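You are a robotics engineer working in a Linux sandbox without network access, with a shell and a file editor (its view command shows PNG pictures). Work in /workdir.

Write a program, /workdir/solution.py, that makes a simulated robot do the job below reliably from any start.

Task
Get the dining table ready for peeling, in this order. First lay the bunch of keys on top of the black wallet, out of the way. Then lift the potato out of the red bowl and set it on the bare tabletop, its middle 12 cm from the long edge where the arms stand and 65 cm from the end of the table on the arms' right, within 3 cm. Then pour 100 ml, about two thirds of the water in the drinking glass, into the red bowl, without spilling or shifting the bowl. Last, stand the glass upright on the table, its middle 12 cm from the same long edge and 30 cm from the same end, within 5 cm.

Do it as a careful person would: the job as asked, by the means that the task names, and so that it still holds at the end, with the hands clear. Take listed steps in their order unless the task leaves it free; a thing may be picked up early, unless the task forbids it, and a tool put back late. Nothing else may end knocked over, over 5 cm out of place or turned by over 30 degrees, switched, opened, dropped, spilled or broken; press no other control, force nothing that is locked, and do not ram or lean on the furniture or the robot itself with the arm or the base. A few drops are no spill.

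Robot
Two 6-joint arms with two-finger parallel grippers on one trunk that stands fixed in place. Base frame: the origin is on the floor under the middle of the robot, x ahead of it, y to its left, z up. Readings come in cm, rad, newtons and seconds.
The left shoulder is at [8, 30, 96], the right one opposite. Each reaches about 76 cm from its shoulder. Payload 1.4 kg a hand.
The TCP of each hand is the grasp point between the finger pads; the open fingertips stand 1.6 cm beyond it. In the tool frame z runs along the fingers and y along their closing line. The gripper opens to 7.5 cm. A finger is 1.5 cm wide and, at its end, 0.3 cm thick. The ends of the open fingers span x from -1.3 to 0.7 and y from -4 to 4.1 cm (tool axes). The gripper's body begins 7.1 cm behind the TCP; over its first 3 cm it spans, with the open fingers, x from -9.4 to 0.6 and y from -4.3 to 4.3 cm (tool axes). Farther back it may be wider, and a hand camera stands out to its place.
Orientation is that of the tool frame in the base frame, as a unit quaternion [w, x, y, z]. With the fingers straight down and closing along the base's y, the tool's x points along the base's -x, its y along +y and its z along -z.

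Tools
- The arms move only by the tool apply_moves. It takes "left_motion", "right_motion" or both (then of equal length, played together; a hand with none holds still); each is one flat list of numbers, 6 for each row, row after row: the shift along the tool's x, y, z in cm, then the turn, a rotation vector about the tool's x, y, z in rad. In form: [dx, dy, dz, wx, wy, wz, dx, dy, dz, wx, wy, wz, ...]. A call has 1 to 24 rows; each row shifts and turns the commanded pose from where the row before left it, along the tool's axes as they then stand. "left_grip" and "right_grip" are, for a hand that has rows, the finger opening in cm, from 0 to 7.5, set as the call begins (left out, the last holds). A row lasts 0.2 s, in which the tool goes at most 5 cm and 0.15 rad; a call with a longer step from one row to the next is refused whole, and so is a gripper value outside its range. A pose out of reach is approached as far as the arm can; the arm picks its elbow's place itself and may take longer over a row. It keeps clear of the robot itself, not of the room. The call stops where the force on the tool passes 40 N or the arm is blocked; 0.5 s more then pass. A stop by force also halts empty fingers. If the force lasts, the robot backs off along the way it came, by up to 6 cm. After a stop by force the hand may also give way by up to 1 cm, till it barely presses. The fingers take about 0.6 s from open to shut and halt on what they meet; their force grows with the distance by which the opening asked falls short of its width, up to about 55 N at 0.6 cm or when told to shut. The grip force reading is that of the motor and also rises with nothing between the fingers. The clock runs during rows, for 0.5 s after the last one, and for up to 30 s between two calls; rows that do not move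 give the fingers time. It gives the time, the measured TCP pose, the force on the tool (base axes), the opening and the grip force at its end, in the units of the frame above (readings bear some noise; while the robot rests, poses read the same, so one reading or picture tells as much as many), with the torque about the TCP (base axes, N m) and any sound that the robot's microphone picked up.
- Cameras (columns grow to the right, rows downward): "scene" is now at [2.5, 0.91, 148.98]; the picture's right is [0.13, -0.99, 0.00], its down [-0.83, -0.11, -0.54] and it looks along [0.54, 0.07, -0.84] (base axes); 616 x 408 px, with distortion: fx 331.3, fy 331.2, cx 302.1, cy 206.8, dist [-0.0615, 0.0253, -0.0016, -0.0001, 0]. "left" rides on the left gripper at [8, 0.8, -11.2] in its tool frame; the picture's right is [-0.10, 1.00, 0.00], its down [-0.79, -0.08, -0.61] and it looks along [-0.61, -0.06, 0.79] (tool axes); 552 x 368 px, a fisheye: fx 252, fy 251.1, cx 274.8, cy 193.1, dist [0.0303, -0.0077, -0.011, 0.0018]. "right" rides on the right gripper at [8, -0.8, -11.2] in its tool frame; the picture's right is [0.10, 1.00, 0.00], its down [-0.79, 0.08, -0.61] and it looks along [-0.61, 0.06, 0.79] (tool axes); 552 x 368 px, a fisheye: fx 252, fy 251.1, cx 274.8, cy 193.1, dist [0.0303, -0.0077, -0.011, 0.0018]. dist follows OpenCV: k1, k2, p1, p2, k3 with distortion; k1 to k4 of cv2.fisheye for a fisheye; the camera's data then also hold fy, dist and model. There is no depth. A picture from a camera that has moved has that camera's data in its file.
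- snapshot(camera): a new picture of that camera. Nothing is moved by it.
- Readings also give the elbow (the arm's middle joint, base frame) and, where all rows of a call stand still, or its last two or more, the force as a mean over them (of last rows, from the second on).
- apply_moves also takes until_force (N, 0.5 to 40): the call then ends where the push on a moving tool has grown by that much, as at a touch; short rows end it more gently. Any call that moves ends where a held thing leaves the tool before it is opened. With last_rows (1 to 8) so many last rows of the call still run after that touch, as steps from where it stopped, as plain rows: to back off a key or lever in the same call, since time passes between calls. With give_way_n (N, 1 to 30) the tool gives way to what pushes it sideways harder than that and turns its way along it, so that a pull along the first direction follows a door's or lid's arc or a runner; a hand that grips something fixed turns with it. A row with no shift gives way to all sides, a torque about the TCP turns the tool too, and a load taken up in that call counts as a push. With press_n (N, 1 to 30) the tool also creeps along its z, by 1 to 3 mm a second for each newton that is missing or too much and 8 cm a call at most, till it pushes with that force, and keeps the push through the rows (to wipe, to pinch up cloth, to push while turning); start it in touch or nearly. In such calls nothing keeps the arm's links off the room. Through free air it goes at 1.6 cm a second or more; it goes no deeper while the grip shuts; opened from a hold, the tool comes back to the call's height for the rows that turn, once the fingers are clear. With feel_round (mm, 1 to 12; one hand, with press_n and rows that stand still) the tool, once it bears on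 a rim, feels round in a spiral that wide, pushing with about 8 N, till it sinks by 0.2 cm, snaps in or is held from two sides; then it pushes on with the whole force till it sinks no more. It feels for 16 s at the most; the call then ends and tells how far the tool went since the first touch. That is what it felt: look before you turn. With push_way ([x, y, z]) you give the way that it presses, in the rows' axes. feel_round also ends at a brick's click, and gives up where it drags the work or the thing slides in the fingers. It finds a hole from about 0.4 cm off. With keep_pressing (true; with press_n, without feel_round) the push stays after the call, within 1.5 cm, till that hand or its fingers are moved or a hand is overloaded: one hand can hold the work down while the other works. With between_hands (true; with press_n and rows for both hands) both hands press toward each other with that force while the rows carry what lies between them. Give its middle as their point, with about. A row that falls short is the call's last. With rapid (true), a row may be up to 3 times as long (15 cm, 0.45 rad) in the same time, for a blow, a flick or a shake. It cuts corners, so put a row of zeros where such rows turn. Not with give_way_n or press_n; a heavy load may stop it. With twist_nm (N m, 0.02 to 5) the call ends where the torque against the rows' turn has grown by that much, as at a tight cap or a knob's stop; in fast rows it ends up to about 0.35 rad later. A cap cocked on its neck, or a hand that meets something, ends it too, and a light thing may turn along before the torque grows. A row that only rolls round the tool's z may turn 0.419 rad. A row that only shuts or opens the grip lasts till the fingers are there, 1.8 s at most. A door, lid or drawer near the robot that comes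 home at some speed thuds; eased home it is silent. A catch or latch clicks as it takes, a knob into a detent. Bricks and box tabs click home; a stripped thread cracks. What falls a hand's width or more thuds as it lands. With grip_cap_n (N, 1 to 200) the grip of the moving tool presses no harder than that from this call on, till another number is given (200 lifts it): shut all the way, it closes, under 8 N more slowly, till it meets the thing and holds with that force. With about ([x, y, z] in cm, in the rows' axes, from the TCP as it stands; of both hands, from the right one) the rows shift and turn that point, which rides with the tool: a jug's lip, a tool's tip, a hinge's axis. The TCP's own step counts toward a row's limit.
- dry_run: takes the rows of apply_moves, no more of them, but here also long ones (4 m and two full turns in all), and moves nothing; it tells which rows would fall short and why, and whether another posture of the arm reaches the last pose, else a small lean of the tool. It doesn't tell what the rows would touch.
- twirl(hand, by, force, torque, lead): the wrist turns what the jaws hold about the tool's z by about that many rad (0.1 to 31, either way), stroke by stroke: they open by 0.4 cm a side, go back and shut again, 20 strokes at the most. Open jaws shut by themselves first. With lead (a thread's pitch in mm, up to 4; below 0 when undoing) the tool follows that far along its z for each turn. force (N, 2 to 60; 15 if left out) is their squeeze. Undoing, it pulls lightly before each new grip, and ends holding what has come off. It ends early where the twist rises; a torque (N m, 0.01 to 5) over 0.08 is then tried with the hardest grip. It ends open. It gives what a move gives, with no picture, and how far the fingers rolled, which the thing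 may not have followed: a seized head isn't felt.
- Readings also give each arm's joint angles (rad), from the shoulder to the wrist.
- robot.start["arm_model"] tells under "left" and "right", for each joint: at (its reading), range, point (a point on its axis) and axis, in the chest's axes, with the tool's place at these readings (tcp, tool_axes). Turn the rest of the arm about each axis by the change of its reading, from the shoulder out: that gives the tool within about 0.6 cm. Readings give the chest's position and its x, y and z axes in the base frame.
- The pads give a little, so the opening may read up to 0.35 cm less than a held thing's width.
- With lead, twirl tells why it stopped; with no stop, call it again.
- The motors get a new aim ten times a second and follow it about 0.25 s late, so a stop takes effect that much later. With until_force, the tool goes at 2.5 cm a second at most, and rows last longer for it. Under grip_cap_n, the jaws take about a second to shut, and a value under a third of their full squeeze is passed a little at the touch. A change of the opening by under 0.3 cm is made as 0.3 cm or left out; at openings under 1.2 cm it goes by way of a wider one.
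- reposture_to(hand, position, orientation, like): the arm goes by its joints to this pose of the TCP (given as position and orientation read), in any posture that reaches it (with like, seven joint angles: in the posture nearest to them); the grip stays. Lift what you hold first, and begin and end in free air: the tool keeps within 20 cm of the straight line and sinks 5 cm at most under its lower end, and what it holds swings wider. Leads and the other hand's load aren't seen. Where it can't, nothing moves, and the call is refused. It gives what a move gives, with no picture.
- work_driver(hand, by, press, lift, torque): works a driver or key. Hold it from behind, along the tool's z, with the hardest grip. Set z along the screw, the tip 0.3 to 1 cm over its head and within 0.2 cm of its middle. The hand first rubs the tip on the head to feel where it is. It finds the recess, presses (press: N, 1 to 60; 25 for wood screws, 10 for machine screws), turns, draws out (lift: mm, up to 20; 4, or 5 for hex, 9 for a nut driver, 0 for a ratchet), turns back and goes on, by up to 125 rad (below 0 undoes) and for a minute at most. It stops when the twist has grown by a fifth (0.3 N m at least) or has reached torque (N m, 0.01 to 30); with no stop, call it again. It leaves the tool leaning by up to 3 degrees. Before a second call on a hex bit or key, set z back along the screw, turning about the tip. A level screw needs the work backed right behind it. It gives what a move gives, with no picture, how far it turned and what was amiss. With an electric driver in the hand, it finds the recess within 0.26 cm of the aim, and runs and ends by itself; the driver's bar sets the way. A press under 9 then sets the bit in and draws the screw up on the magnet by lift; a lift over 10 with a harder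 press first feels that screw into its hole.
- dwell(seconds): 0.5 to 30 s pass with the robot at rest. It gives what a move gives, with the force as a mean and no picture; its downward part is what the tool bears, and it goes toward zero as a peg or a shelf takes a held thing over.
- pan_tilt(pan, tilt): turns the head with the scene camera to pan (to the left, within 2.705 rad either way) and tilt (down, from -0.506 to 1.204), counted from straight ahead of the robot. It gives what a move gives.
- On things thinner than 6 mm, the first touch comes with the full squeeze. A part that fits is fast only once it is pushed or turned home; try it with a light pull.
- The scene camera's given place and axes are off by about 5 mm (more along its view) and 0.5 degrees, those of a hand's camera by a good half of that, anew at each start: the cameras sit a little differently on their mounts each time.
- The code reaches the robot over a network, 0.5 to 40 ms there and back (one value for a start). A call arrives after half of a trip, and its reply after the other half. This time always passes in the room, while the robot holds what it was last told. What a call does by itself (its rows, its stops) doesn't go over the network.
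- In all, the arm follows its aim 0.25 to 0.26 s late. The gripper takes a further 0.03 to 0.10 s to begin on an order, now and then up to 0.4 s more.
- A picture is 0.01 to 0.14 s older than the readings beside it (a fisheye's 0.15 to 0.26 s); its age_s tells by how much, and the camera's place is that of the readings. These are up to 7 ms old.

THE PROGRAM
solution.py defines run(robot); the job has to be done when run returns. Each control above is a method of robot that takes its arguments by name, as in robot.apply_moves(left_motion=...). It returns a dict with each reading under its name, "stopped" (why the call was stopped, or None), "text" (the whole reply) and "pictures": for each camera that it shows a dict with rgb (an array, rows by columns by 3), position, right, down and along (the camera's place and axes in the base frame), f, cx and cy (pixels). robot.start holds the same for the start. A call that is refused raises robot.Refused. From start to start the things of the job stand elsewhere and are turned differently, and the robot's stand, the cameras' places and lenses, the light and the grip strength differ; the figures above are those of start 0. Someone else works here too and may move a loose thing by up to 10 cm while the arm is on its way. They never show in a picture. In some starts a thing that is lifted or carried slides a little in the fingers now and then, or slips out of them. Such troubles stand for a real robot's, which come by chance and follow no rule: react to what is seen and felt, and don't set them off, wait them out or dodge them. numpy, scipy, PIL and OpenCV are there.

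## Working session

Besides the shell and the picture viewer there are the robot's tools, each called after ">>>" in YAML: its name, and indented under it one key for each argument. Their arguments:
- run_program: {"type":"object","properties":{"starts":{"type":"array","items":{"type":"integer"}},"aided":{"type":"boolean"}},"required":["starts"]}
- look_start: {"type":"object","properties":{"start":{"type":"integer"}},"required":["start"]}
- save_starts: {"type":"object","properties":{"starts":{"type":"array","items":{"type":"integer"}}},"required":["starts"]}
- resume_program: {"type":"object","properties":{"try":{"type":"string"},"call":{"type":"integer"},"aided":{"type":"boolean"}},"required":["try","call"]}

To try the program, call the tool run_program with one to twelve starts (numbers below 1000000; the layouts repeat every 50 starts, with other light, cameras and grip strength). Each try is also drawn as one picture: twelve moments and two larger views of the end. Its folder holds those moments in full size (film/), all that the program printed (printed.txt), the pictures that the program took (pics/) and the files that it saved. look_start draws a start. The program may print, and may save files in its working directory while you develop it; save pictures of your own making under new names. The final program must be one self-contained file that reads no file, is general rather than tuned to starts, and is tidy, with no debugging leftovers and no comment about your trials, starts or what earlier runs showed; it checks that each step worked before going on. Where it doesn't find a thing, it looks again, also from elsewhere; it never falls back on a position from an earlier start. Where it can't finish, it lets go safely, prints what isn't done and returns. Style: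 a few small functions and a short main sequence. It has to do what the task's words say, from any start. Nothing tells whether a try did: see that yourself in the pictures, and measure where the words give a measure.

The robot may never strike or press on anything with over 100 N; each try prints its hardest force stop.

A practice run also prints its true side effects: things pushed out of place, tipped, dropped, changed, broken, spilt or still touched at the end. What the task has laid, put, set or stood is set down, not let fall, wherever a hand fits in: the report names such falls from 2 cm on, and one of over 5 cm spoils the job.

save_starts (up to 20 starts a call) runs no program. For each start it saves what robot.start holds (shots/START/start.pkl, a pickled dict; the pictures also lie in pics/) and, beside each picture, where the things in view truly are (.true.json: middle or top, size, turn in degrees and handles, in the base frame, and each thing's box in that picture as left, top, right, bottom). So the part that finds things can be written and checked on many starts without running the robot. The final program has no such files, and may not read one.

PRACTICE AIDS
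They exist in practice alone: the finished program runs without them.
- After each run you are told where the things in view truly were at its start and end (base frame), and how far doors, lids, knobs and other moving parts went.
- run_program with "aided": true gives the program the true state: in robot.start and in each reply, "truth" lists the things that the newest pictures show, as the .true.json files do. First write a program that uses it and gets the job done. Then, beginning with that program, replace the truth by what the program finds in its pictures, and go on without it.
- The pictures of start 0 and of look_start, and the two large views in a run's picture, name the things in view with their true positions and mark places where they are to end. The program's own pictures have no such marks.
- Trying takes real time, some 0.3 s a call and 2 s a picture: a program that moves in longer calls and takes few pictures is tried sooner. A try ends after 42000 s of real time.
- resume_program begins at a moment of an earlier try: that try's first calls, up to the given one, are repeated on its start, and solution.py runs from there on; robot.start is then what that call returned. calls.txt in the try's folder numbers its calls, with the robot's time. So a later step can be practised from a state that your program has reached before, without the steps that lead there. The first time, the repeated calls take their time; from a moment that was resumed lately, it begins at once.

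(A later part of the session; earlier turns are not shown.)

```bash
cd /workdir; ls dev runs; wc -l dev/p*.py; cat dev/mk.sh dev/dbg.py
```

```text
dev:
a1.py
a10.py
a11.py
a12.py
a13.py
a14.py
a15.py
a16.py
a17.py
a2.py
a3.py
a4.py
a5.py
a6.py
a7.py
a8.py
a9.py
b1.py
b2.py
b3.py
b4.py
b5.py
b6.py
b6c.py
b7.py
b8.py
b9.py
cam0.py
dbg.py
e1.py
e2.py
e3.py
e4.py
e5.py
e6.py
heads.pkl
k1.py
kin.py
ld.py
lg.py
lib0.py
man.pkl
man.py
man2.py
mk.sh
montage.py
o0
o1
obs.pkl
off.py
old_p1.py
p1_see.py
p2_things.py
p3_arm.py
p4_job.py
reg.pkl
sol.py
t1.py
t2.py
t3.py
t4.py
t5.py
t6.py
vw.py

runs:
002_start6
003_start0
004_start1
004_start10
004_start12
004_start13
004_start2
004_start3
004_start4
004_start5
004_start6
004_start7
004_start8
004_start9
005_start1
005_start6
006_start1
007_start1
008_start1
008_start4
008_start7
009_start1
009_start10
009_start11
009_start9
010_start1
010_start10
010_start11
010_start9
011_start1
011_start10
011_start11
011_start9
012_start1
012_start4
013_start1
013_start4
014_start1
014_start4
015_start1
015_start4
  205 dev/p1_see.py
  200 dev/p2_things.py
  222 dev/p3_arm.py
  461 dev/p4_job.py
 1088 total
#!/bin/sh
cd /workdir/dev; cat p1_see.py p2_things.py p3_arm.py p4_job.py > sol.py; cat sol.py "$@" > ../solution.py; python3 -m py_compile ../solution.py


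import pickle,time as _t
np.set_printoptions(precision=2,suppress=True,linewidth=170)
NAMES={'keys':'bunch of keys'}
class Rec:
    def __init__(s,robot):
        s.r=robot; s.log=[('start',{},robot.start)]; s.start=robot.start; s.Refused=robot.Refused; s.truth={}; s.note(robot.start); s.views=[]
    def note(s,o): s.truth.update({t['name']:t for t in o.get('truth') or []})
    def __getattr__(s,n):
        def f(**k):
            o=getattr(s.r,n)(**k); s.log.append((n,k,o)); s.note(o)
            if o.get('stopped'): print('   [call',len(s.log)-1,'stopped:',o['stopped'],']')
            if 'sound' in o.get('text','').lower(): print('   [call',len(s.log)-1,[l for l in o['text'].split('\n') if 'sound' in l.lower()],']')
            return o
        return f
    def save(s): pickle.dump(s.log,open('log.pkl','wb')); pickle.dump(s.views,open('views.pkl','wb'))
REC=[None]
def N(): return len(REC[0].log)-1
def show(a,tag=''):
    p,R=a.pose(); print(N(),tag,a.side,'t',a.state['time'],'at',p,'ypr',Rotation.from_matrix(R@hand_axes(0,0).T).as_euler('ZYX',degrees=True),'w',a.read('width'),a.read('gripper_force'))
def keep(view,tag):
    d=dict(view.__dict__); d['rgb']=np.uint8(d['rgb']); d['clear']=np.uint8(d['clear']); REC[0].views.append((N(),tag,d,dict(REC[0].truth)))
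def _wrapfind(cls):
    f=cls.find
    def g(s,view,lo,hi):
        p,q=f(s,view,lo,hi); t=REC[0].truth.get(NAMES.get(s.name,s.name))
        e=np.r_[p[:2]-t['centre'][:2],p[2]-79,(np.degrees(p[3])-t['yaw']+90)%180-90] if t else p
        if view.fisheye or q<s.sure[0]+.1 and s is not KEYS_ON_WALLET or (t and q>s.sure[0] and norm(e[:2])>1.2): print(N(),'  hand' if view.fisheye else '  head',s.name,'q %.2f'%q,e,'at',p[:2])
        if view.fisheye or s is BOWL: keep(view,s.name)
        return p,q
    cls.find=g
_wrapfind(Sketch); _wrapfind(Solid)
def _trace(name,after):
    f=globals()[name]
    def g(*a,**k):
        o=f(*a,**k); after(o,*a); return o
    globals()[name]=g
_trace('water_level',lambda o,*a:print(N(),'  level %.2f q %.2f ml %.1f'%(*o,water_held(o[0]))))
_trace('find_table',lambda o,*a:print(N(),'table',o[0]-(np.array(REC[0].truth['dining table']['top'])-[41,70,0] if REC[0].truth else 0),'%.2f'%o[1]))
_trace('lift',lambda o,arm,*a:show(arm,'lifted '+arm.load.thing.name))
_trace('set_down',lambda o,sc,arm,*a:print(N(),'set down at',a[0]))
_hv=Scene.hand_view
def hv(s,arm):
    v=_hv(s,arm)
    if arm.load and arm.load.thing is GLASS: keep(v,'held'); REC[0].views[-1][2].update(hand=arm.pose(),load=(arm.load.foot,arm.load.axes))
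    return v
Scene.hand_view=hv
def _hg(o,view,foot,axes):
    t=REC[0].truth.get('glass'); print(N(),'  held slide',axes.T@(o[0]-foot),np.degrees(turn_of(axes.T@o[1])[:2]),'q %.2f'%o[2],'tilt %.1f'%np.degrees(np.arccos(o[1][2,2])),*([t['tilt'],'err',o[0]+5.5*o[1][:,2]-t['centre']] if t else []))
_trace('held_glass',_hg)
_run=run
def run(robot):
    robot=REC[0]=Rec(robot); t=_t.process_time()
    try: _run(robot)
    finally: robot.save(); print('calls',N(),'cpu %.0f'%(_t.process_time()-t))
```

```bash
cd /workdir/dev; cat p1_see.py
```

```text
"""Keys onto the wallet, potato onto the table, 100 ml into the bowl, glass back down.

Lengths are in cm, in the base frame. The head camera finds the table and the things on it.
The room's straight lines in the hand cameras show how far each arm's joint readings are off,
and the hand cameras then guide the fingers over the last stretch.
"""
import copy

import cv2
import numpy as np
from scipy.optimize import brentq, least_squares
from scipy.spatial.transform import Rotation

TOP = 79.0                                   # height of the tabletop
TABLE_DEPTH, TABLE_LENGTH, TABLE_THICK = 82.0, 140.0, 3.4
UP = np.array([0.0, 0.0, 1.0])
GREY = (1, 1, 1)                             # mixes of log red, green and blue


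class Failed(Exception):
    """A step cannot be finished."""


# ---------------------------------------------------------------- geometry and search

def turn(vector):
    return Rotation.from_rotvec(vector).as_matrix()


def turn_of(matrix):
    return Rotation.from_matrix(matrix).as_rotvec()


def norm(vector):
    return np.linalg.norm(vector, axis=-1)


def xyz(x, y, z):
    return np.stack(np.broadcast_arrays(x, y, z), -1).astype(float)


def circle(radius, angle, z):
    return xyz(radius * np.cos(angle), radius * np.sin(angle), z)


def grid(*axes):
    return np.stack(np.meshgrid(*axes, indexing="ij"), -1).reshape(-1, len(axes)).astype(float)


def best_of(score, candidates):
    """The candidate (a row) with the highest score."""
    parts = np.array_split(candidates, len(candidates) // 400 + 1)
    return candidates[np.concatenate([score(part) for part in parts]).argmax()]


def climb(score, guess, spread, rounds=20, count=200):
    """Maximise a vectorised score near a guess by the cross-entropy method."""
    random = np.random.default_rng(0)
    mean, cov = np.array(guess, float), np.diag(np.square(spread))
    for _ in range(rounds):
        tries = random.multivariate_normal(mean, cov, count)
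        steps = tries[np.argsort(-score(tries))[:count // 8]] - mean
        mean, cov = mean + steps.mean(0), 0.3 * cov + 0.7 * steps.T @ steps / len(steps)
    return mean, float(score(mean[None])[0])


# ---------------------------------------------------------------- pictures

def blur(image, sigma):
    return cv2.GaussianBlur(image, (0, 0), sigma)


def sample(image, pixels):
    """Bilinear look-up at any array of (column, row); zero outside the image."""
    flat = pixels.astype(np.float32).reshape(len(pixels), -1, 2)
    return cv2.remap(image, flat, None, cv2.INTER_LINEAR).reshape(pixels.shape[:-1] + image.shape[2:])


class View:
    """A picture, its camera, and a mask of the pixels that show the room."""

    def __init__(self, picture):
        self.rgb = picture["rgb"].astype(np.float32)
        self.place = np.array(picture["position"], float)
        self.axes = turn(turn_of(np.transpose([picture[k] for k in ("right", "down", "along")])))
        self.focal = np.float32([picture["f"], picture.get("fy", picture["f"])])
        self.centre = np.float32([picture["cx"], picture["cy"]])
        self.dist = np.float32(picture.get("dist", np.zeros(5)))
        self.fisheye = picture.get("model") == "fisheye"
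        self.unmask()

    def unmask(self):
        self.clear = np.zeros(self.rgb.shape[:2], np.float32)
        self.clear[3:-3, 3:-3] = 1
        if self.fisheye:
            rows, columns = np.indices(self.clear.shape)
            self.clear[np.hypot(columns - self.centre[0], rows - self.centre[1]) > 1.05 * self.focal[0]] = 0

    def project(self, points):
        x, y, z = np.moveaxis(np.float32(points - self.place) @ np.float32(self.axes), -1, 0)
        k = self.dist
        if self.fisheye:
            r = np.sqrt(x * x + y * y) + 1e-6
            angle = np.arctan2(r, z)
            a2 = np.minimum(angle * angle, 2)
            scale = angle * (1 + a2 * (k[0] + a2 * (k[1] + a2 * (k[2] + a2 * k[3])))) / r
            u, v = x * scale, y * scale
        else:
            x, y = x / np.maximum(z, 1), y / np.maximum(z, 1)
            r2 = np.minimum(x * x + y * y, 3)
            scale = 1 + r2 * (k[0] + r2 * (k[1] + r2 * k[4]))
            u = x * scale + 2 * k[2] * x * y + k[3] * (r2 + 2 * x * x)
            v = y * scale + 2 * k[3] * x * y + k[2] * (r2 + 2 * y * y)
        return np.stack([u * self.focal[0] + self.centre[0], v * self.focal[1] + self.centre[1]], -1)

    def rays(self, pixels):
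        lens = np.array([[self.focal[0], 0, self.centre[0]], [0, self.focal[1], self.centre[1]], [0, 0, 1]], float)
        undistort = cv2.fisheye.undistortPoints if self.fisheye else cv2.undistortPoints
        rays = xyz(*undistort(pixels[:, None].astype(float), lens, self.dist.astype(float))[:, 0].T, 1)
        return rays / norm(rays)[:, None] @ self.axes.T

    def hide(self, points, margin=0):
        """Mask out a convex body."""
        ahead = points[(points - self.place) @ self.axes[:, 2] > 0.5]
        if len(ahead) > 2:
            hull = cv2.convexHull(np.int32(self.project(ahead)))
            cv2.fillConvexPoly(self.clear, hull, 0)
            cv2.polylines(self.clear, [hull], True, 0, 2 * margin + 1)

    def slopes(self, mix, sigma):
        """Gradient of a mix of the log colours, squashed so that faint and strong edges count alike."""
        slope = np.dstack(np.gradient(blur(np.log(self.rgb + 15) @ np.float32(mix), sigma))[::-1])
        size = norm(slope)
        return slope * (self.clear / (size + 3 * np.median(size[self.clear > 0]) + 1e-4))[..., None]

    def edge(self, slopes, line):
        """Gradient across (toward the left as one goes) and along each piece of a line in space."""
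        pixels = self.project(line)
        way = np.diff(pixels, axis=-2)
        dx, dy = np.moveaxis(way, -1, 0) / (np.sqrt(way[..., 0] ** 2 + way[..., 1] ** 2) + 1e-6)
        gx, gy = np.moveaxis(sample(slopes, pixels[..., 1:, :] - way / 2), -1, 0)
        return gx * dy - gy * dx, gx * dx + gy * dy


def edge_points(view):
    """For each edge pixel its ray, the normal of the plane through it and the camera, and a weight."""
    slope = np.dstack(np.gradient(blur(np.sqrt(view.rgb.mean(2) + 20), 1.1))[::-1])
    size = norm(slope) + 1e-6
    way, pixels = slope / size[..., None], np.dstack(np.indices(size.shape)[::-1])
    before, after = sample(size, pixels - way), sample(size, pixels + way)
    faint = np.percentile(size[view.clear > 0], 40)
    crest = (view.clear > 0) & (size > faint) & (size > before) & (size > after)
    way, before, after, size = way[crest], before[crest], after[crest], size[crest]
    pixels = pixels[crest] + way * ((before - after) / (before + after - 2 * size) / 2)[:, None]
    rays = view.rays(pixels)
    normals = np.cross(rays, view.rays(pixels + way[:, ::-1] * [1, -1]))
    return rays, normals / norm(normals)[:, None], np.minimum(size / faint / 5, 1)


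def line_sharpness(rays, normals, weights, axis, angles, width):
    """How well the edges gather into lines along one axis, for small turns about the other two."""
    b, c = (axis + 1) % 3, (axis + 2) % 3
    off_axis = 1 - rays[:, axis] ** 2
    use = (abs(normals[:, axis]) < 0.27 * np.sqrt(off_axis)) & (off_axis > 0.1)
    rays, normals, weights, off_axis = rays[use], normals[use], weights[use], off_axis[use]
    rising = normals[:, c] * rays[:, b] > normals[:, b] * rays[:, c]
    drift = grid(angles, angles) @ (rays[:, [b, c]].T * rays[:, axis] / off_axis)
    count = int(16 / width)
    spot = (np.arctan2(rays[:, c], rays[:, b]) - drift + 4 + 8 * rising) / width
    low = spot.astype(int) + count * np.arange(len(spot))[:, None]
    votes = sum(np.bincount((low + k).ravel(), (weights * share).ravel(), count * len(spot))
                for k, share in ((0, 1 - spot % 1), (1, spot % 1)))
    votes = np.float32(votes).reshape(len(spot), count)
    peaks = np.maximum(cv2.GaussianBlur(votes, (7, 1), 1) - cv2.blur(votes, (15, 1)), 0)
    return np.moveaxis(np.square(peaks).sum(1).reshape(1, len(angles), -1), [0, 1, 2], [axis, b, c])


def true_axes(view, reach):
    """The camera's axes, turned by up to about reach degrees till the room's lines run true."""
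    rays, normals, weights = edge_points(view)
    into_room = np.eye(3)
    for step, count in ((1.25, reach // 1.25), (0.4, 4), (0.1, 4)):
        angles, width = np.radians(step * np.arange(-count, count + 1)), np.radians(max(0.14, step / 4))
        total = sum(line_sharpness(rays @ into_room.T, normals @ into_room.T, weights, axis, angles, width)
                    for axis in range(3))
        into_room = turn(angles[list(np.unravel_index(total.argmax(), total.shape))]) @ into_room
    return into_room @ view.axes


def find_table(views):
    """The near right corner of the tabletop, by its outline and the joint across its middle, and the fit."""
    deep, long = TABLE_DEPTH, TABLE_LENGTH
    ends = [((0, 8, z), (0, long - 8, z)) for z in (0, -TABLE_THICK)] + [((deep, 2, 0), (deep, long - 2, 0))]
    ends += [((8, y, 0), (deep, y, 0)) for y in (0, long / 2 - 0.4, long / 2 + 0.4, long)]
    lines = np.array([np.linspace(a, b, 50) for a, b in ends])

    def score(corners, slopes):
        edges = [view.edge(slope, lines + corners[:, None, None]) for view, slope in zip(views, slopes)]
        fit = np.mean([(abs(across) - abs(along)).mean((1, 2)) for across, along in edges], 0)
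        return fit - 0.015 * (corners[:, 2] - TOP) ** 2

    coarse, fine = [[view.slopes(GREY, sigma) for view in views] for sigma in (2.0, 1.0)]
    corner = best_of(lambda c: score(c, coarse), grid(np.arange(30, 75), np.arange(-100, -40), [TOP]))
    near = grid(np.arange(-3, 3.1, 0.3), np.arange(-1.5, 1.6, 0.3), np.arange(-2, 2.1, 0.4))
    return climb(lambda c: score(c, fine), best_of(lambda c: score(c, fine), corner + near), [0.2] * 3, 10)
```

```bash
cd /workdir/dev; cat p2_things.py
```

```text
# ---------------------------------------------------------------- the things

WOOD, STEEL, BLACK, RED = (140, 100, 78), (130, 128, 124), (42, 42, 42), (140, 30, 28)
BLUE, BRASS, PEEL = (65, 85, 150), (145, 115, 50), (150, 115, 62)


def tints(rgb):
    """Brightness, red over green and green over blue, all as logarithms."""
    return np.log(np.float32(rgb) + 15) @ np.float32([[0.12, 1, 0], [0.12, -1, 1], [0.12, 0, -1]])


class Sketch:
    """A low thing, found by its colours as seen from above. A pose is (x, y, z, yaw)."""

    def __init__(self, name, paint, ground, level, radius, height, sure, step=0.4):
        self.name, self.level, self.radius, self.height = name, TOP + level, radius, height
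        self.step, self.yaws, self.sure = step, np.radians(np.arange(0, 360, 22.5)), sure
        x, y = np.mgrid[-9:9:0.05, -9:9:0.05]
        image = np.full(x.shape + (3,), ground, np.float32)
        for inside, colour in paint(x, y):
            image[inside] = colour
        near = cv2.distanceTransform(np.uint8((image == ground).all(2)), cv2.DIST_L2, 3) * 0.05 < 3 * step
        every = (slice(None, None, round(step / 0.05)),) * 2
        self.points = xyz(x, y, 0)[every][near[every]]
        self.tints = tints(blur(image, 0.5 * step / 0.05))[every][near[every]]

    def likeness(self, view, image, poses):
        """Correlation with the picture for each pose."""
        points = poses[:, None, :3] + self.points @ turn(-poses[:, 3:] * UP)
        seen = sample(image, view.project(points))
        weight, seen = seen[..., 3:], seen[..., :3]
        total = weight.sum(1, keepdims=True) + 1e-6
        a, b = [t - (t * weight).sum(1, keepdims=True) / total for t in (seen, self.tints[None])]
        ab, aa, bb = [((t * weight).sum(1, keepdims=True) / total).sum((1, 2)) for t in (a * b, a * a, b * b)]
        return ab / np.sqrt((aa + 0.002) * (bb + 0.002)) * np.minimum(1, 1.3 * weight.mean((1, 2)))

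    def find(self, view, low, high):
        """The best pose between two corners (x, y), and its likeness."""
        per_cm = view.focal[0] / norm(xyz(*(low + high) / 2, TOP) - view.place)
        coarse, fine = [np.dstack([tints(blur(view.rgb, max(0.5, k * self.step * per_cm))), view.clear])
                        for k in (0.6, 0.3)]
        xs, ys = [np.arange(a, b, 2 * self.step) for a, b in zip(low, high)]
        pose = best_of(lambda p: self.likeness(view, coarse, p), grid(xs, ys, [self.level], self.yaws))
        return climb(lambda p: self.likeness(view, fine, p) - 0.02 * (p[:, 2] - self.level) ** 2,
                     pose, [self.step, self.step, 0.3, 0.15])


def paint_keys(x, y):
    """Three keys fanned out from a ring; the middle one points along x."""
    ring = np.hypot(x + 2.3, y)
    layers = [(abs(ring - 1.15) < 0.12, STEEL)]
    for angle, head, blade in ((-0.56, BLUE, STEEL), (0, STEEL, BRASS), (0.56, BLACK, STEEL)):
        along = (x + 2.3) * np.cos(angle) + y * np.sin(angle)
        aside = y * np.cos(angle) - (x + 2.3) * np.sin(angle)
        layers += [((abs(along - 4.2) < 1.45) & (abs(aside) < 0.42), blade),
                   ((along - 1.85) ** 4 + aside ** 4 < 1.15 ** 4, head)]
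    return layers


class Solid:
    """A thing found by its cues: lines inside which a mix of the log colours is higher. A pose is (x, y, z, yaw)."""

    def __init__(self, name, cues, radius, height, rough, turns, sure):
        self.name, self.cues, self.radius, self.height = name, cues, radius, height
        self.rough, self.yaws, self.sure = rough, np.radians(np.arange(0, turns, 22.5)), sure

    def matcher(self, view, sigma):
        """A function that scores feet and axes of the thing against a view, blurred by so many pixels."""
        slopes = [view.slopes(mix, sigma) for mix, _ in self.cues]

        def match(feet, axes):
            eye = np.einsum("nji,nj->ni", axes, view.place - feet)
            lines = {line: feet[:, None] + line(eye) @ axes.transpose(0, 2, 1) for _, line in self.cues}
            return np.mean([view.edge(slope, lines[line])[0].mean(1)
                            for slope, (_, line) in zip(slopes, self.cues)], 0)
        return match

    def standing(self, view, sigma):
        """A function that scores poses on the table."""
        match = self.matcher(view, sigma)
        return lambda poses: match(poses[:, :3], turn(poses[:, 3:4] * UP)) - 0.03 * (poses[:, 2] - TOP) ** 2

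    def find(self, view, low, high):
        """The best pose (of the foot's middle) between two corners (x, y), and its score."""
        per_cm = view.focal[0] / norm(xyz(*(low + high) / 2, TOP) - view.place)
        step = 0.4 if len(self.yaws) == 1 and view.fisheye else 0.8
        xs, ys = [np.arange(a, b, step) for a, b in zip(low, high)]
        coarse = self.standing(view, max(1.5, 0.45 * step * per_cm))
        pose = climb(coarse, best_of(coarse, grid(xs, ys, [TOP], self.yaws)), [0.4, 0.4, 0.3, 0.15], 10)[0]
        return climb(self.standing(view, max(1.0, self.rough * per_cm)), pose, [0.15, 0.15, 0.15, 0.05], 12)


def vessel(heights, radii):
    """The outline of a round vessel. Outlines run anticlockwise, for eyes given in the thing's own frame."""
    z = np.linspace(heights[0], heights[-1], 16)
    r = np.interp(z, heights, radii)

    def outline(eye):
        away, bearing = np.hypot(eye[:, :1], eye[:, 1:2]), np.arctan2(eye[:, 1:2], eye[:, :1])
        side = np.arccos(np.clip((r + np.gradient(r, z) * (eye[:, 2:] - z)) / away, -1, 1))
        sweep = np.linspace(0, 1, 16)[1:-1]
        rim = side[:, -1:] + sweep * (2 * np.pi * (eye[:, 2:] > z[-1]) - 2 * side[:, -1:])
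        return np.concatenate([circle(r, bearing + side, z), circle(r[-1], bearing + rim, z[-1]),
                               circle(r, bearing - side, z)[:, ::-1]], 1)
    return outline


def box(length, width, height):
    corners = xyz([1, -1, -1, 1], [1, 1, -1, -1], 0) * [length / 2, width / 2, 0]
    sides = np.linspace(corners, np.roll(corners, -1, 0), 12, axis=1)[:, 1:-1]
    middles = sides.mean(1)

    def outline(eye):
        far = eye @ middles.T < np.square(middles).sum(1)
        return (sides + far[..., None, None] * height * UP).reshape(len(eye), -1, 3)
    return outline


def egg(length, width, height):
    half, angles = np.array([length, width, height]) / 2, np.linspace(0, 2 * np.pi, 33)[:, None]

    def outline(eye):
        eye = (eye / half - UP)[:, None]
        away, aside = norm(eye)[..., None], np.cross(UP, eye)
        aside /= norm(aside)[..., None]
        ring = np.cos(angles) * aside + np.sin(angles) * np.cross(eye / away, aside)
        return (eye / away ** 2 + np.sqrt(np.maximum(1 - away ** -2, 0)) * ring + UP) * half
    return outline


def bore(height):
    """The glass's inner radius."""
    return 2.51 + 0.0514 * height


def water_floor(eye):
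    """The near edge of the water's underside."""
    return circle(bore(GLASS_FLOOR), np.arctan2(eye[:, 1:2], eye[:, :1]) + np.linspace(-1.2, 1.2, 16), GLASS_FLOOR)


GLASS_FLOOR, GLASS_WALL = 0.85, vessel((0.3, 11), (2.82, 3.37))
WATER = (-1, 0.5, 0.5)                       # the colour mix that water raises

KEYS = Sketch("keys", paint_keys, WOOD, level=0.4, radius=3.7, height=0.7, sure=(0.5, 0.5))
KEYS_ON_WALLET = Sketch("keys", paint_keys, BLACK, level=2.2, radius=3.7, height=0.7, sure=(0.5, 0.5))
WALLET = Solid("wallet", [((-1.5, 0, 1), box(11, 9.2, 1.8))],
               radius=6.5, height=1.8, rough=0.18, turns=180, sure=(0.66, 0.38))
POTATO = Solid("potato", [((-0.2, 1.4, -1), egg(8.2, 5.5, 4.4))],
               radius=4.2, height=4.4, rough=0.15, turns=180, sure=(0.55, 0.5))
BOWL = Solid("bowl", [((1, -0.6, -0.4), vessel((1.5, 3, 4.5, 5.9), (5.5, 6.35, 7.05, 7.48)))],
             radius=7.5, height=5.9, rough=0.07, turns=1, sure=(0.65, 0.5))
GLASS = Solid("glass", [((-1, 0, 0), GLASS_WALL), ((-1.3, 2, -1), GLASS_WALL), (WATER, water_floor)],
              radius=3.4, height=11, rough=0.08, turns=1, sure=(0.36, 0.36))


# ---------------------------------------------------------------- the water

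def water_level(view, pose):
    """The height of the water's surface over the standing glass's foot, and how clearly it shows."""
    glass, slopes = GLASS.standing(view, 1.0), view.slopes(WATER, 1.0)

    def surface(fits):
        ring = circle(bore(fits[:, 4:]), np.linspace(0, 2 * np.pi, 40), fits[:, 4:])
        return view.edge(slopes, fits[:, None, :3] + ring)[0].mean(1)

    fit = best_of(surface, grid(*pose[:, None], np.arange(1.8, 10, 0.05)))
    fit = climb(lambda fits: 3 * glass(fits) + surface(fits), fit, [0.2, 0.2, 0.2, 0.01, 0.15])[0]
    return fit[4], surface(fit[None])[0]


def held_glass(view, foot, axes):
    """The foot and axes of a glass that may have slid in the fingers, and how well they fit."""
    def posed(slides):
        return foot + slides[:, :3] @ axes.T, axes @ turn(xyz(slides[:, 3], slides[:, 4], 0))

    def scorer(sigma):
        match = GLASS.matcher(view, sigma)
        return lambda slides: match(*posed(slides)) - np.square(slides / [12, 3, 30, 1, 1]).sum(1)

    coarse = scorer(3.5)
    slide = best_of(coarse, grid(np.arange(-3, 3, 0.5), [0], np.arange(-5, 2, 0.25), [0], [0]))
    slide = climb(coarse, slide, [0.5, 0.2, 0.3, 0.03, 0.06])[0]
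    slide, fit = climb(scorer(1.5), slide, [0.2, 0.1, 0.1, 0.015, 0.03])
    feet, leaning = posed(slide[None])
    return feet[0], leaning[0], fit


def water_held(level, tilt=0.0):
    """The ml in the glass under a surface that meets its low side at that level."""
    edges = np.linspace(GLASS_FLOOR, level, 201)
    heights = (edges[1:] + edges[:-1]) / 2
    dry = np.clip((bore(level) - (level - heights) / np.tan(tilt + 1e-6)) / bore(heights), -1, 1)
    return np.diff(edges) @ (bore(heights) ** 2 * (np.arccos(dry) - dry * np.sqrt(1 - dry * dry)))


def tilt_to_keep(water):
    """The tilt at which so many ml stay in the glass."""
    return brentq(lambda tilt: water_held(GLASS.height, tilt) - max(water, 1), 0, np.pi / 2)
```

```bash
cd /workdir/dev; cat p3_arm.py
```

```text
# ---------------------------------------------------------------- the arms

JOINTS = [0, 1, 3, 4, 5, 6]                  # the third reading is no joint
LOOSE = [0, 4, 5, 6]                         # joints whose readings are off, and by about how much
LOOSE_BY = np.radians([0.4, 4, 1.5, 4])
STICKING = np.radians([0.2, 0.6, 0, 0.35, 0.35, 0.25, 0.25])    # how far each joint trails its aim
PARKED = np.array([-1.2, 0.1, 0, 1.5, 0.9, 1.57, 0])
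OPEN = 7.5
CLEAR = 18.0                                 # at this height over the table the hand clears everything
FINGER_TIP = np.array([0.7, 0, 1.6])         # the corner that touches first, in tool axes
FINGER_EDGES = np.array([np.linspace(a, b, 16) for a, b in (
    ((-4.22, 3.75, -4), (-1.58, 3.75, 0.3)), ((0.7, 4.02, 1.5), (0.7, 4.36, -0.8)), ((0.7, 4.36, -0.8), (0.7, 5.7, -4.2)))])
FINGER_BODY = np.array([(0.9, 0, 1.9), (-1.6, 0, 1.9), (0.9, 0.6, 1.9), (0.9, 2.6, -4.5), (0.9, 2.8, -6.5), (-5.5, 0, -6.5)])


def hand_axes(heading, pitch):
    """Tool axes with the fingers along a heading, pitched down, and closing level."""
    return Rotation.from_euler("ZY", [heading, np.pi / 2 + pitch]).as_matrix()


def eased(count):
    share = np.linspace(0, 1, count + 1)
    return share * share * (3 - 2 * share)


class Arm:
    """One arm. All poses are true ones: the joint offsets found so far are taken into account."""

    def __init__(self, robot, side):
        self.robot, self.side, self.state = robot, side, robot.start
        model, chest = robot.start["arm_model"][side], np.array(robot.start["chest position"])
        self.home, self.limits = np.array(model["at"]), np.array(model["range"])
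        self.hinges, self.pivots = np.array(model["axis"]), model["point"] + chest
        self.home_tool = model["tcp"] + chest, turn(turn_of(np.transpose(model["tool_axes"])))
        self.offsets, self.lead, self.sightings = np.zeros(7), np.zeros(7), []
        self.mount = self.eye = self.load = None

    def read(self, name):
        return np.array(self.state[f"{self.side}_{name}"])

    def chain(self, joints):
        """Tool position and axes, and each joint's pivot and hinge, by the arm's model."""
        spin, shift, pivots, hinges = np.eye(3), np.zeros(3), [], []
        for step, pivot, hinge in zip(turn(self.hinges * (joints - self.home)[:, None]), self.pivots, self.hinges):
            pivots.append(spin @ pivot + shift)
            hinges.append(spin @ hinge)
            spin, shift = spin @ step, shift + spin @ (pivot - step @ pivot)
        return spin @ self.home_tool[0] + shift, spin @ self.home_tool[1], np.array(pivots), np.array(hinges)

    def drift(self):
        """The offsets turn the hand everywhere, but leave its position right in the home posture."""
        return self.chain(self.home + self.offsets)[0] - self.home_tool[0]

    def pose(self):
        position, axes = self.chain(self.read("joint angles") + self.offsets)[:2]
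        return position - self.drift(), axes

    def joints_for(self, position, axes, joints=None):
        """The joint readings at a pose, or None where it is out of reach."""
        joints, goal = np.array(self.home if joints is None else joints), position + self.drift()
        for _ in range(40):
            at, now, pivots, hinges = self.chain(joints + self.offsets)
            miss = np.r_[goal - at, 20 * turn_of(axes @ now.T)]
            if norm(miss) < 0.005:
                return joints
            rates = np.c_[np.cross(hinges, at - pivots), 20 * hinges][JOINTS]
            step = np.linalg.solve(rates @ rates.T + 0.3 * np.eye(6), rates @ miss)
            joints[JOINTS] = np.clip(joints[JOINTS] + step * min(1, 0.4 / norm(step)),
                                     *(self.limits[JOINTS] + [0.04, -0.04]).T)
        return None

    def reaches(self, position, axes):
        return self.joints_for(position, axes) is not None

    def bearing(self, point):
        return np.arctan2(point[1] - self.pivots[0, 1], point[0] - self.pivots[0, 0])

    def play(self, postures, grip=None, **options):
        """Go through a list of joint postures, one row each, aiming ahead by the joints' friction."""
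        poses = []
        for joints, step in zip(postures, np.diff(postures, axis=0, prepend=postures[:1])):
            self.lead = np.clip(self.lead + 3 * step, -STICKING, STICKING)
            poses.append(self.chain(joints + self.lead)[:2])
        rows = [np.r_[a.T @ (q - p), turn_of(a.T @ b)] for (p, a), (q, b) in zip(poses, poses[1:])]
        if grip is not None:
            options[f"{self.side}_grip"] = float(grip)
        self.state = self.robot.apply_moves(**{f"{self.side}_motion": np.ravel(rows).tolist()}, **options)
        if self.state["stopped"]:
            self.lead = np.zeros(7)
        return self.state["stopped"]

    def travel(self, posture_at, speed=12, spin=0.35, **options):
        """Follow a path of postures (a function of 0..1) at a mean speed in cm/s and rad/s, in gentle calls."""
        poses = [self.chain(posture_at(share))[:2] for share in np.linspace(0, 1, 9)]
        rows = 40 * max(max(norm(q - p) / speed, norm(turn_of(b @ a.T)) / spin)
                        for (p, a), (q, b) in zip(poses, poses[1:]))
        calls = int(rows // 24) + 1
        for call in range(calls):
            shares = (call + eased(max(2, int(np.ceil(rows / calls))))) / calls
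            stopped = self.play([posture_at(share) for share in shares], **options)
            if stopped:
                return stopped
        return None

    def swing(self, joints):
        start = self.read("joint angles")
        return self.travel(lambda share: start + share * (joints - start))

    def follow(self, pose_at, **options):
        """Follow a path of poses (a function of 0..1)."""
        start = self.read("joint angles")

        def posture_at(share):
            joints = self.joints_for(*pose_at(share), start) if share else start
            if joints is None:
                raise Failed(f"the {self.side} arm does not reach far enough")
            return joints

        return self.travel(posture_at, **options)

    def move(self, position, axes=None, **options):
        here, now = self.pose()
        twist = np.zeros(3) if axes is None else turn_of(axes @ now.T)
        return self.follow(lambda share: (here + share * (position - here), turn(share * twist) @ now), **options)

    def settle(self, position, axes, within=0.25, **options):
        """Move, and make up for what the soft joints fall short."""
        for _ in range(4):
            stopped = self.move(position, axes, **options)
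            here, now = self.pose()
            if stopped or max(norm(here - position), 12 * norm(turn_of(axes @ now.T))) < within:
                break
        return stopped

    def within_reach(self, position, axes):
        """The position, drawn in toward the shoulder as far as need be."""
        for back in range(15):
            if self.reaches(position - circle(back - 0.5, self.bearing(position), 0), axes):
                return position - circle(back, self.bearing(position), 0)
        raise Failed(f"the {self.side} arm does not reach far enough")

    def rise(self, height, **options):
        """Go up to a height over the table, if the hand is lower."""
        here, axes = self.pose()
        if here[2] < TOP + height - 1:
            return self.move(self.within_reach(xyz(*here[:2], TOP + height), axes), **options)

    def fly(self, position, axes):
        """Go to a pose; if it is not near, by way of a height that clears all the things."""
        if norm((position - self.pose()[0])[:2]) > 4:
            self.rise(CLEAR)
            self.swing(self.joints_for(self.within_reach(xyz(*position[:2], max(position[2], TOP + CLEAR)), axes), axes))
        if self.move(self.within_reach(position, axes), axes):
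            raise Failed(f"the {self.side} arm is blocked")

    def park(self):
        if norm(self.read("joint angles") - PARKED) > 0.2:
            self.rise(CLEAR)
            self.swing(PARKED)

    def touch_down(self, position, axes, press):
        """Go down till the hand, or what it holds, bears on something. Returns how far the aim lies below."""
        self.settle(position + 2.2 * UP, axes, within=0.4, speed=5)
        pressed = 0
        for height, enough in ((1, 0.9), (-press, 0.45), (-press - 0.7, 0.45), (-press - 1.4, 0.45)):
            if self.move(position + height * UP, axes, speed=3):
                return 0
            pressed = max(0, pressed) + self.pose()[0][2] - position[2] - height
            if pressed > enough:
                break
        return pressed

    def grip(self, width, rows=5, **options):
        self.play([self.read("joint angles")] * (rows + 1), width, **options)
        return float(self.read("width"))

    def look(self):
        """A picture from the hand's camera, with the gripper masked out."""
        self.state = self.robot.dwell(seconds=0.5)
        view = View(self.robot.snapshot(camera=self.side)["pictures"][self.side])
        position, axes = self.chain(self.read("joint angles"))[:2]
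        view.place, view.axes = axes.T @ (view.place - position), axes.T @ view.axes
        if self.mount is None:
            self.mount = mount_shift(view)
        view.place += self.mount
        for side in (1, -1):
            view.hide((FINGER_BODY + [0, self.read("width") / 2 - 0.15, 0]) * [1, side, 1], 3)
        view.hide(grid([1.0, -9.4], [-6.3, -3, 0, 3, 6.3], [-5.4, -8, -11]), 3)
        self.eye = view.place, view.axes
        return self.placed(view)

    def placed(self, view):
        position, axes = self.pose()
        view.place, view.axes = position + axes @ self.eye[0], axes @ self.eye[1]
        return view

    def calibrate(self, view):
        """Refit the joint offsets, with the orientation that the room's lines give in one more view."""
        axes = true_axes(view, 4 if len(self.sightings) > 1 else 13) @ self.eye[1].T
        self.sightings.append((self.read("joint angles"), axes))

        def misses(loose):
            self.offsets[LOOSE] = loose
            off = [turn_of(self.chain(joints + self.offsets)[1] @ seen.T) for joints, seen in self.sightings]
            return np.r_[np.ravel(off) / np.radians(0.3), 0.5 * loose / LOOSE_BY]

        self.offsets[LOOSE] = least_squares(misses, self.offsets[LOOSE], loss="soft_l1", x_scale=0.01).x
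        return self.placed(view)


def mount_shift(view):
    """How far a hand camera sits off its given place, by the open fingers' outline (view in tool axes)."""
    edges, shift = np.concatenate([FINGER_EDGES, FINGER_EDGES * [1, -1, 1]]), np.zeros(3)
    for sigma, spread in ((2.5, 0.25), (1.0, 0.1)):
        slopes = view.slopes(GREY, sigma)
        shift = climb(lambda s: abs(view.edge(slopes, edges - s[:, None, None])[0]).mean((1, 2))
                      - 0.1 * np.square(s).sum(1), shift, [spread] * 3, 12)[0]
    return shift
```

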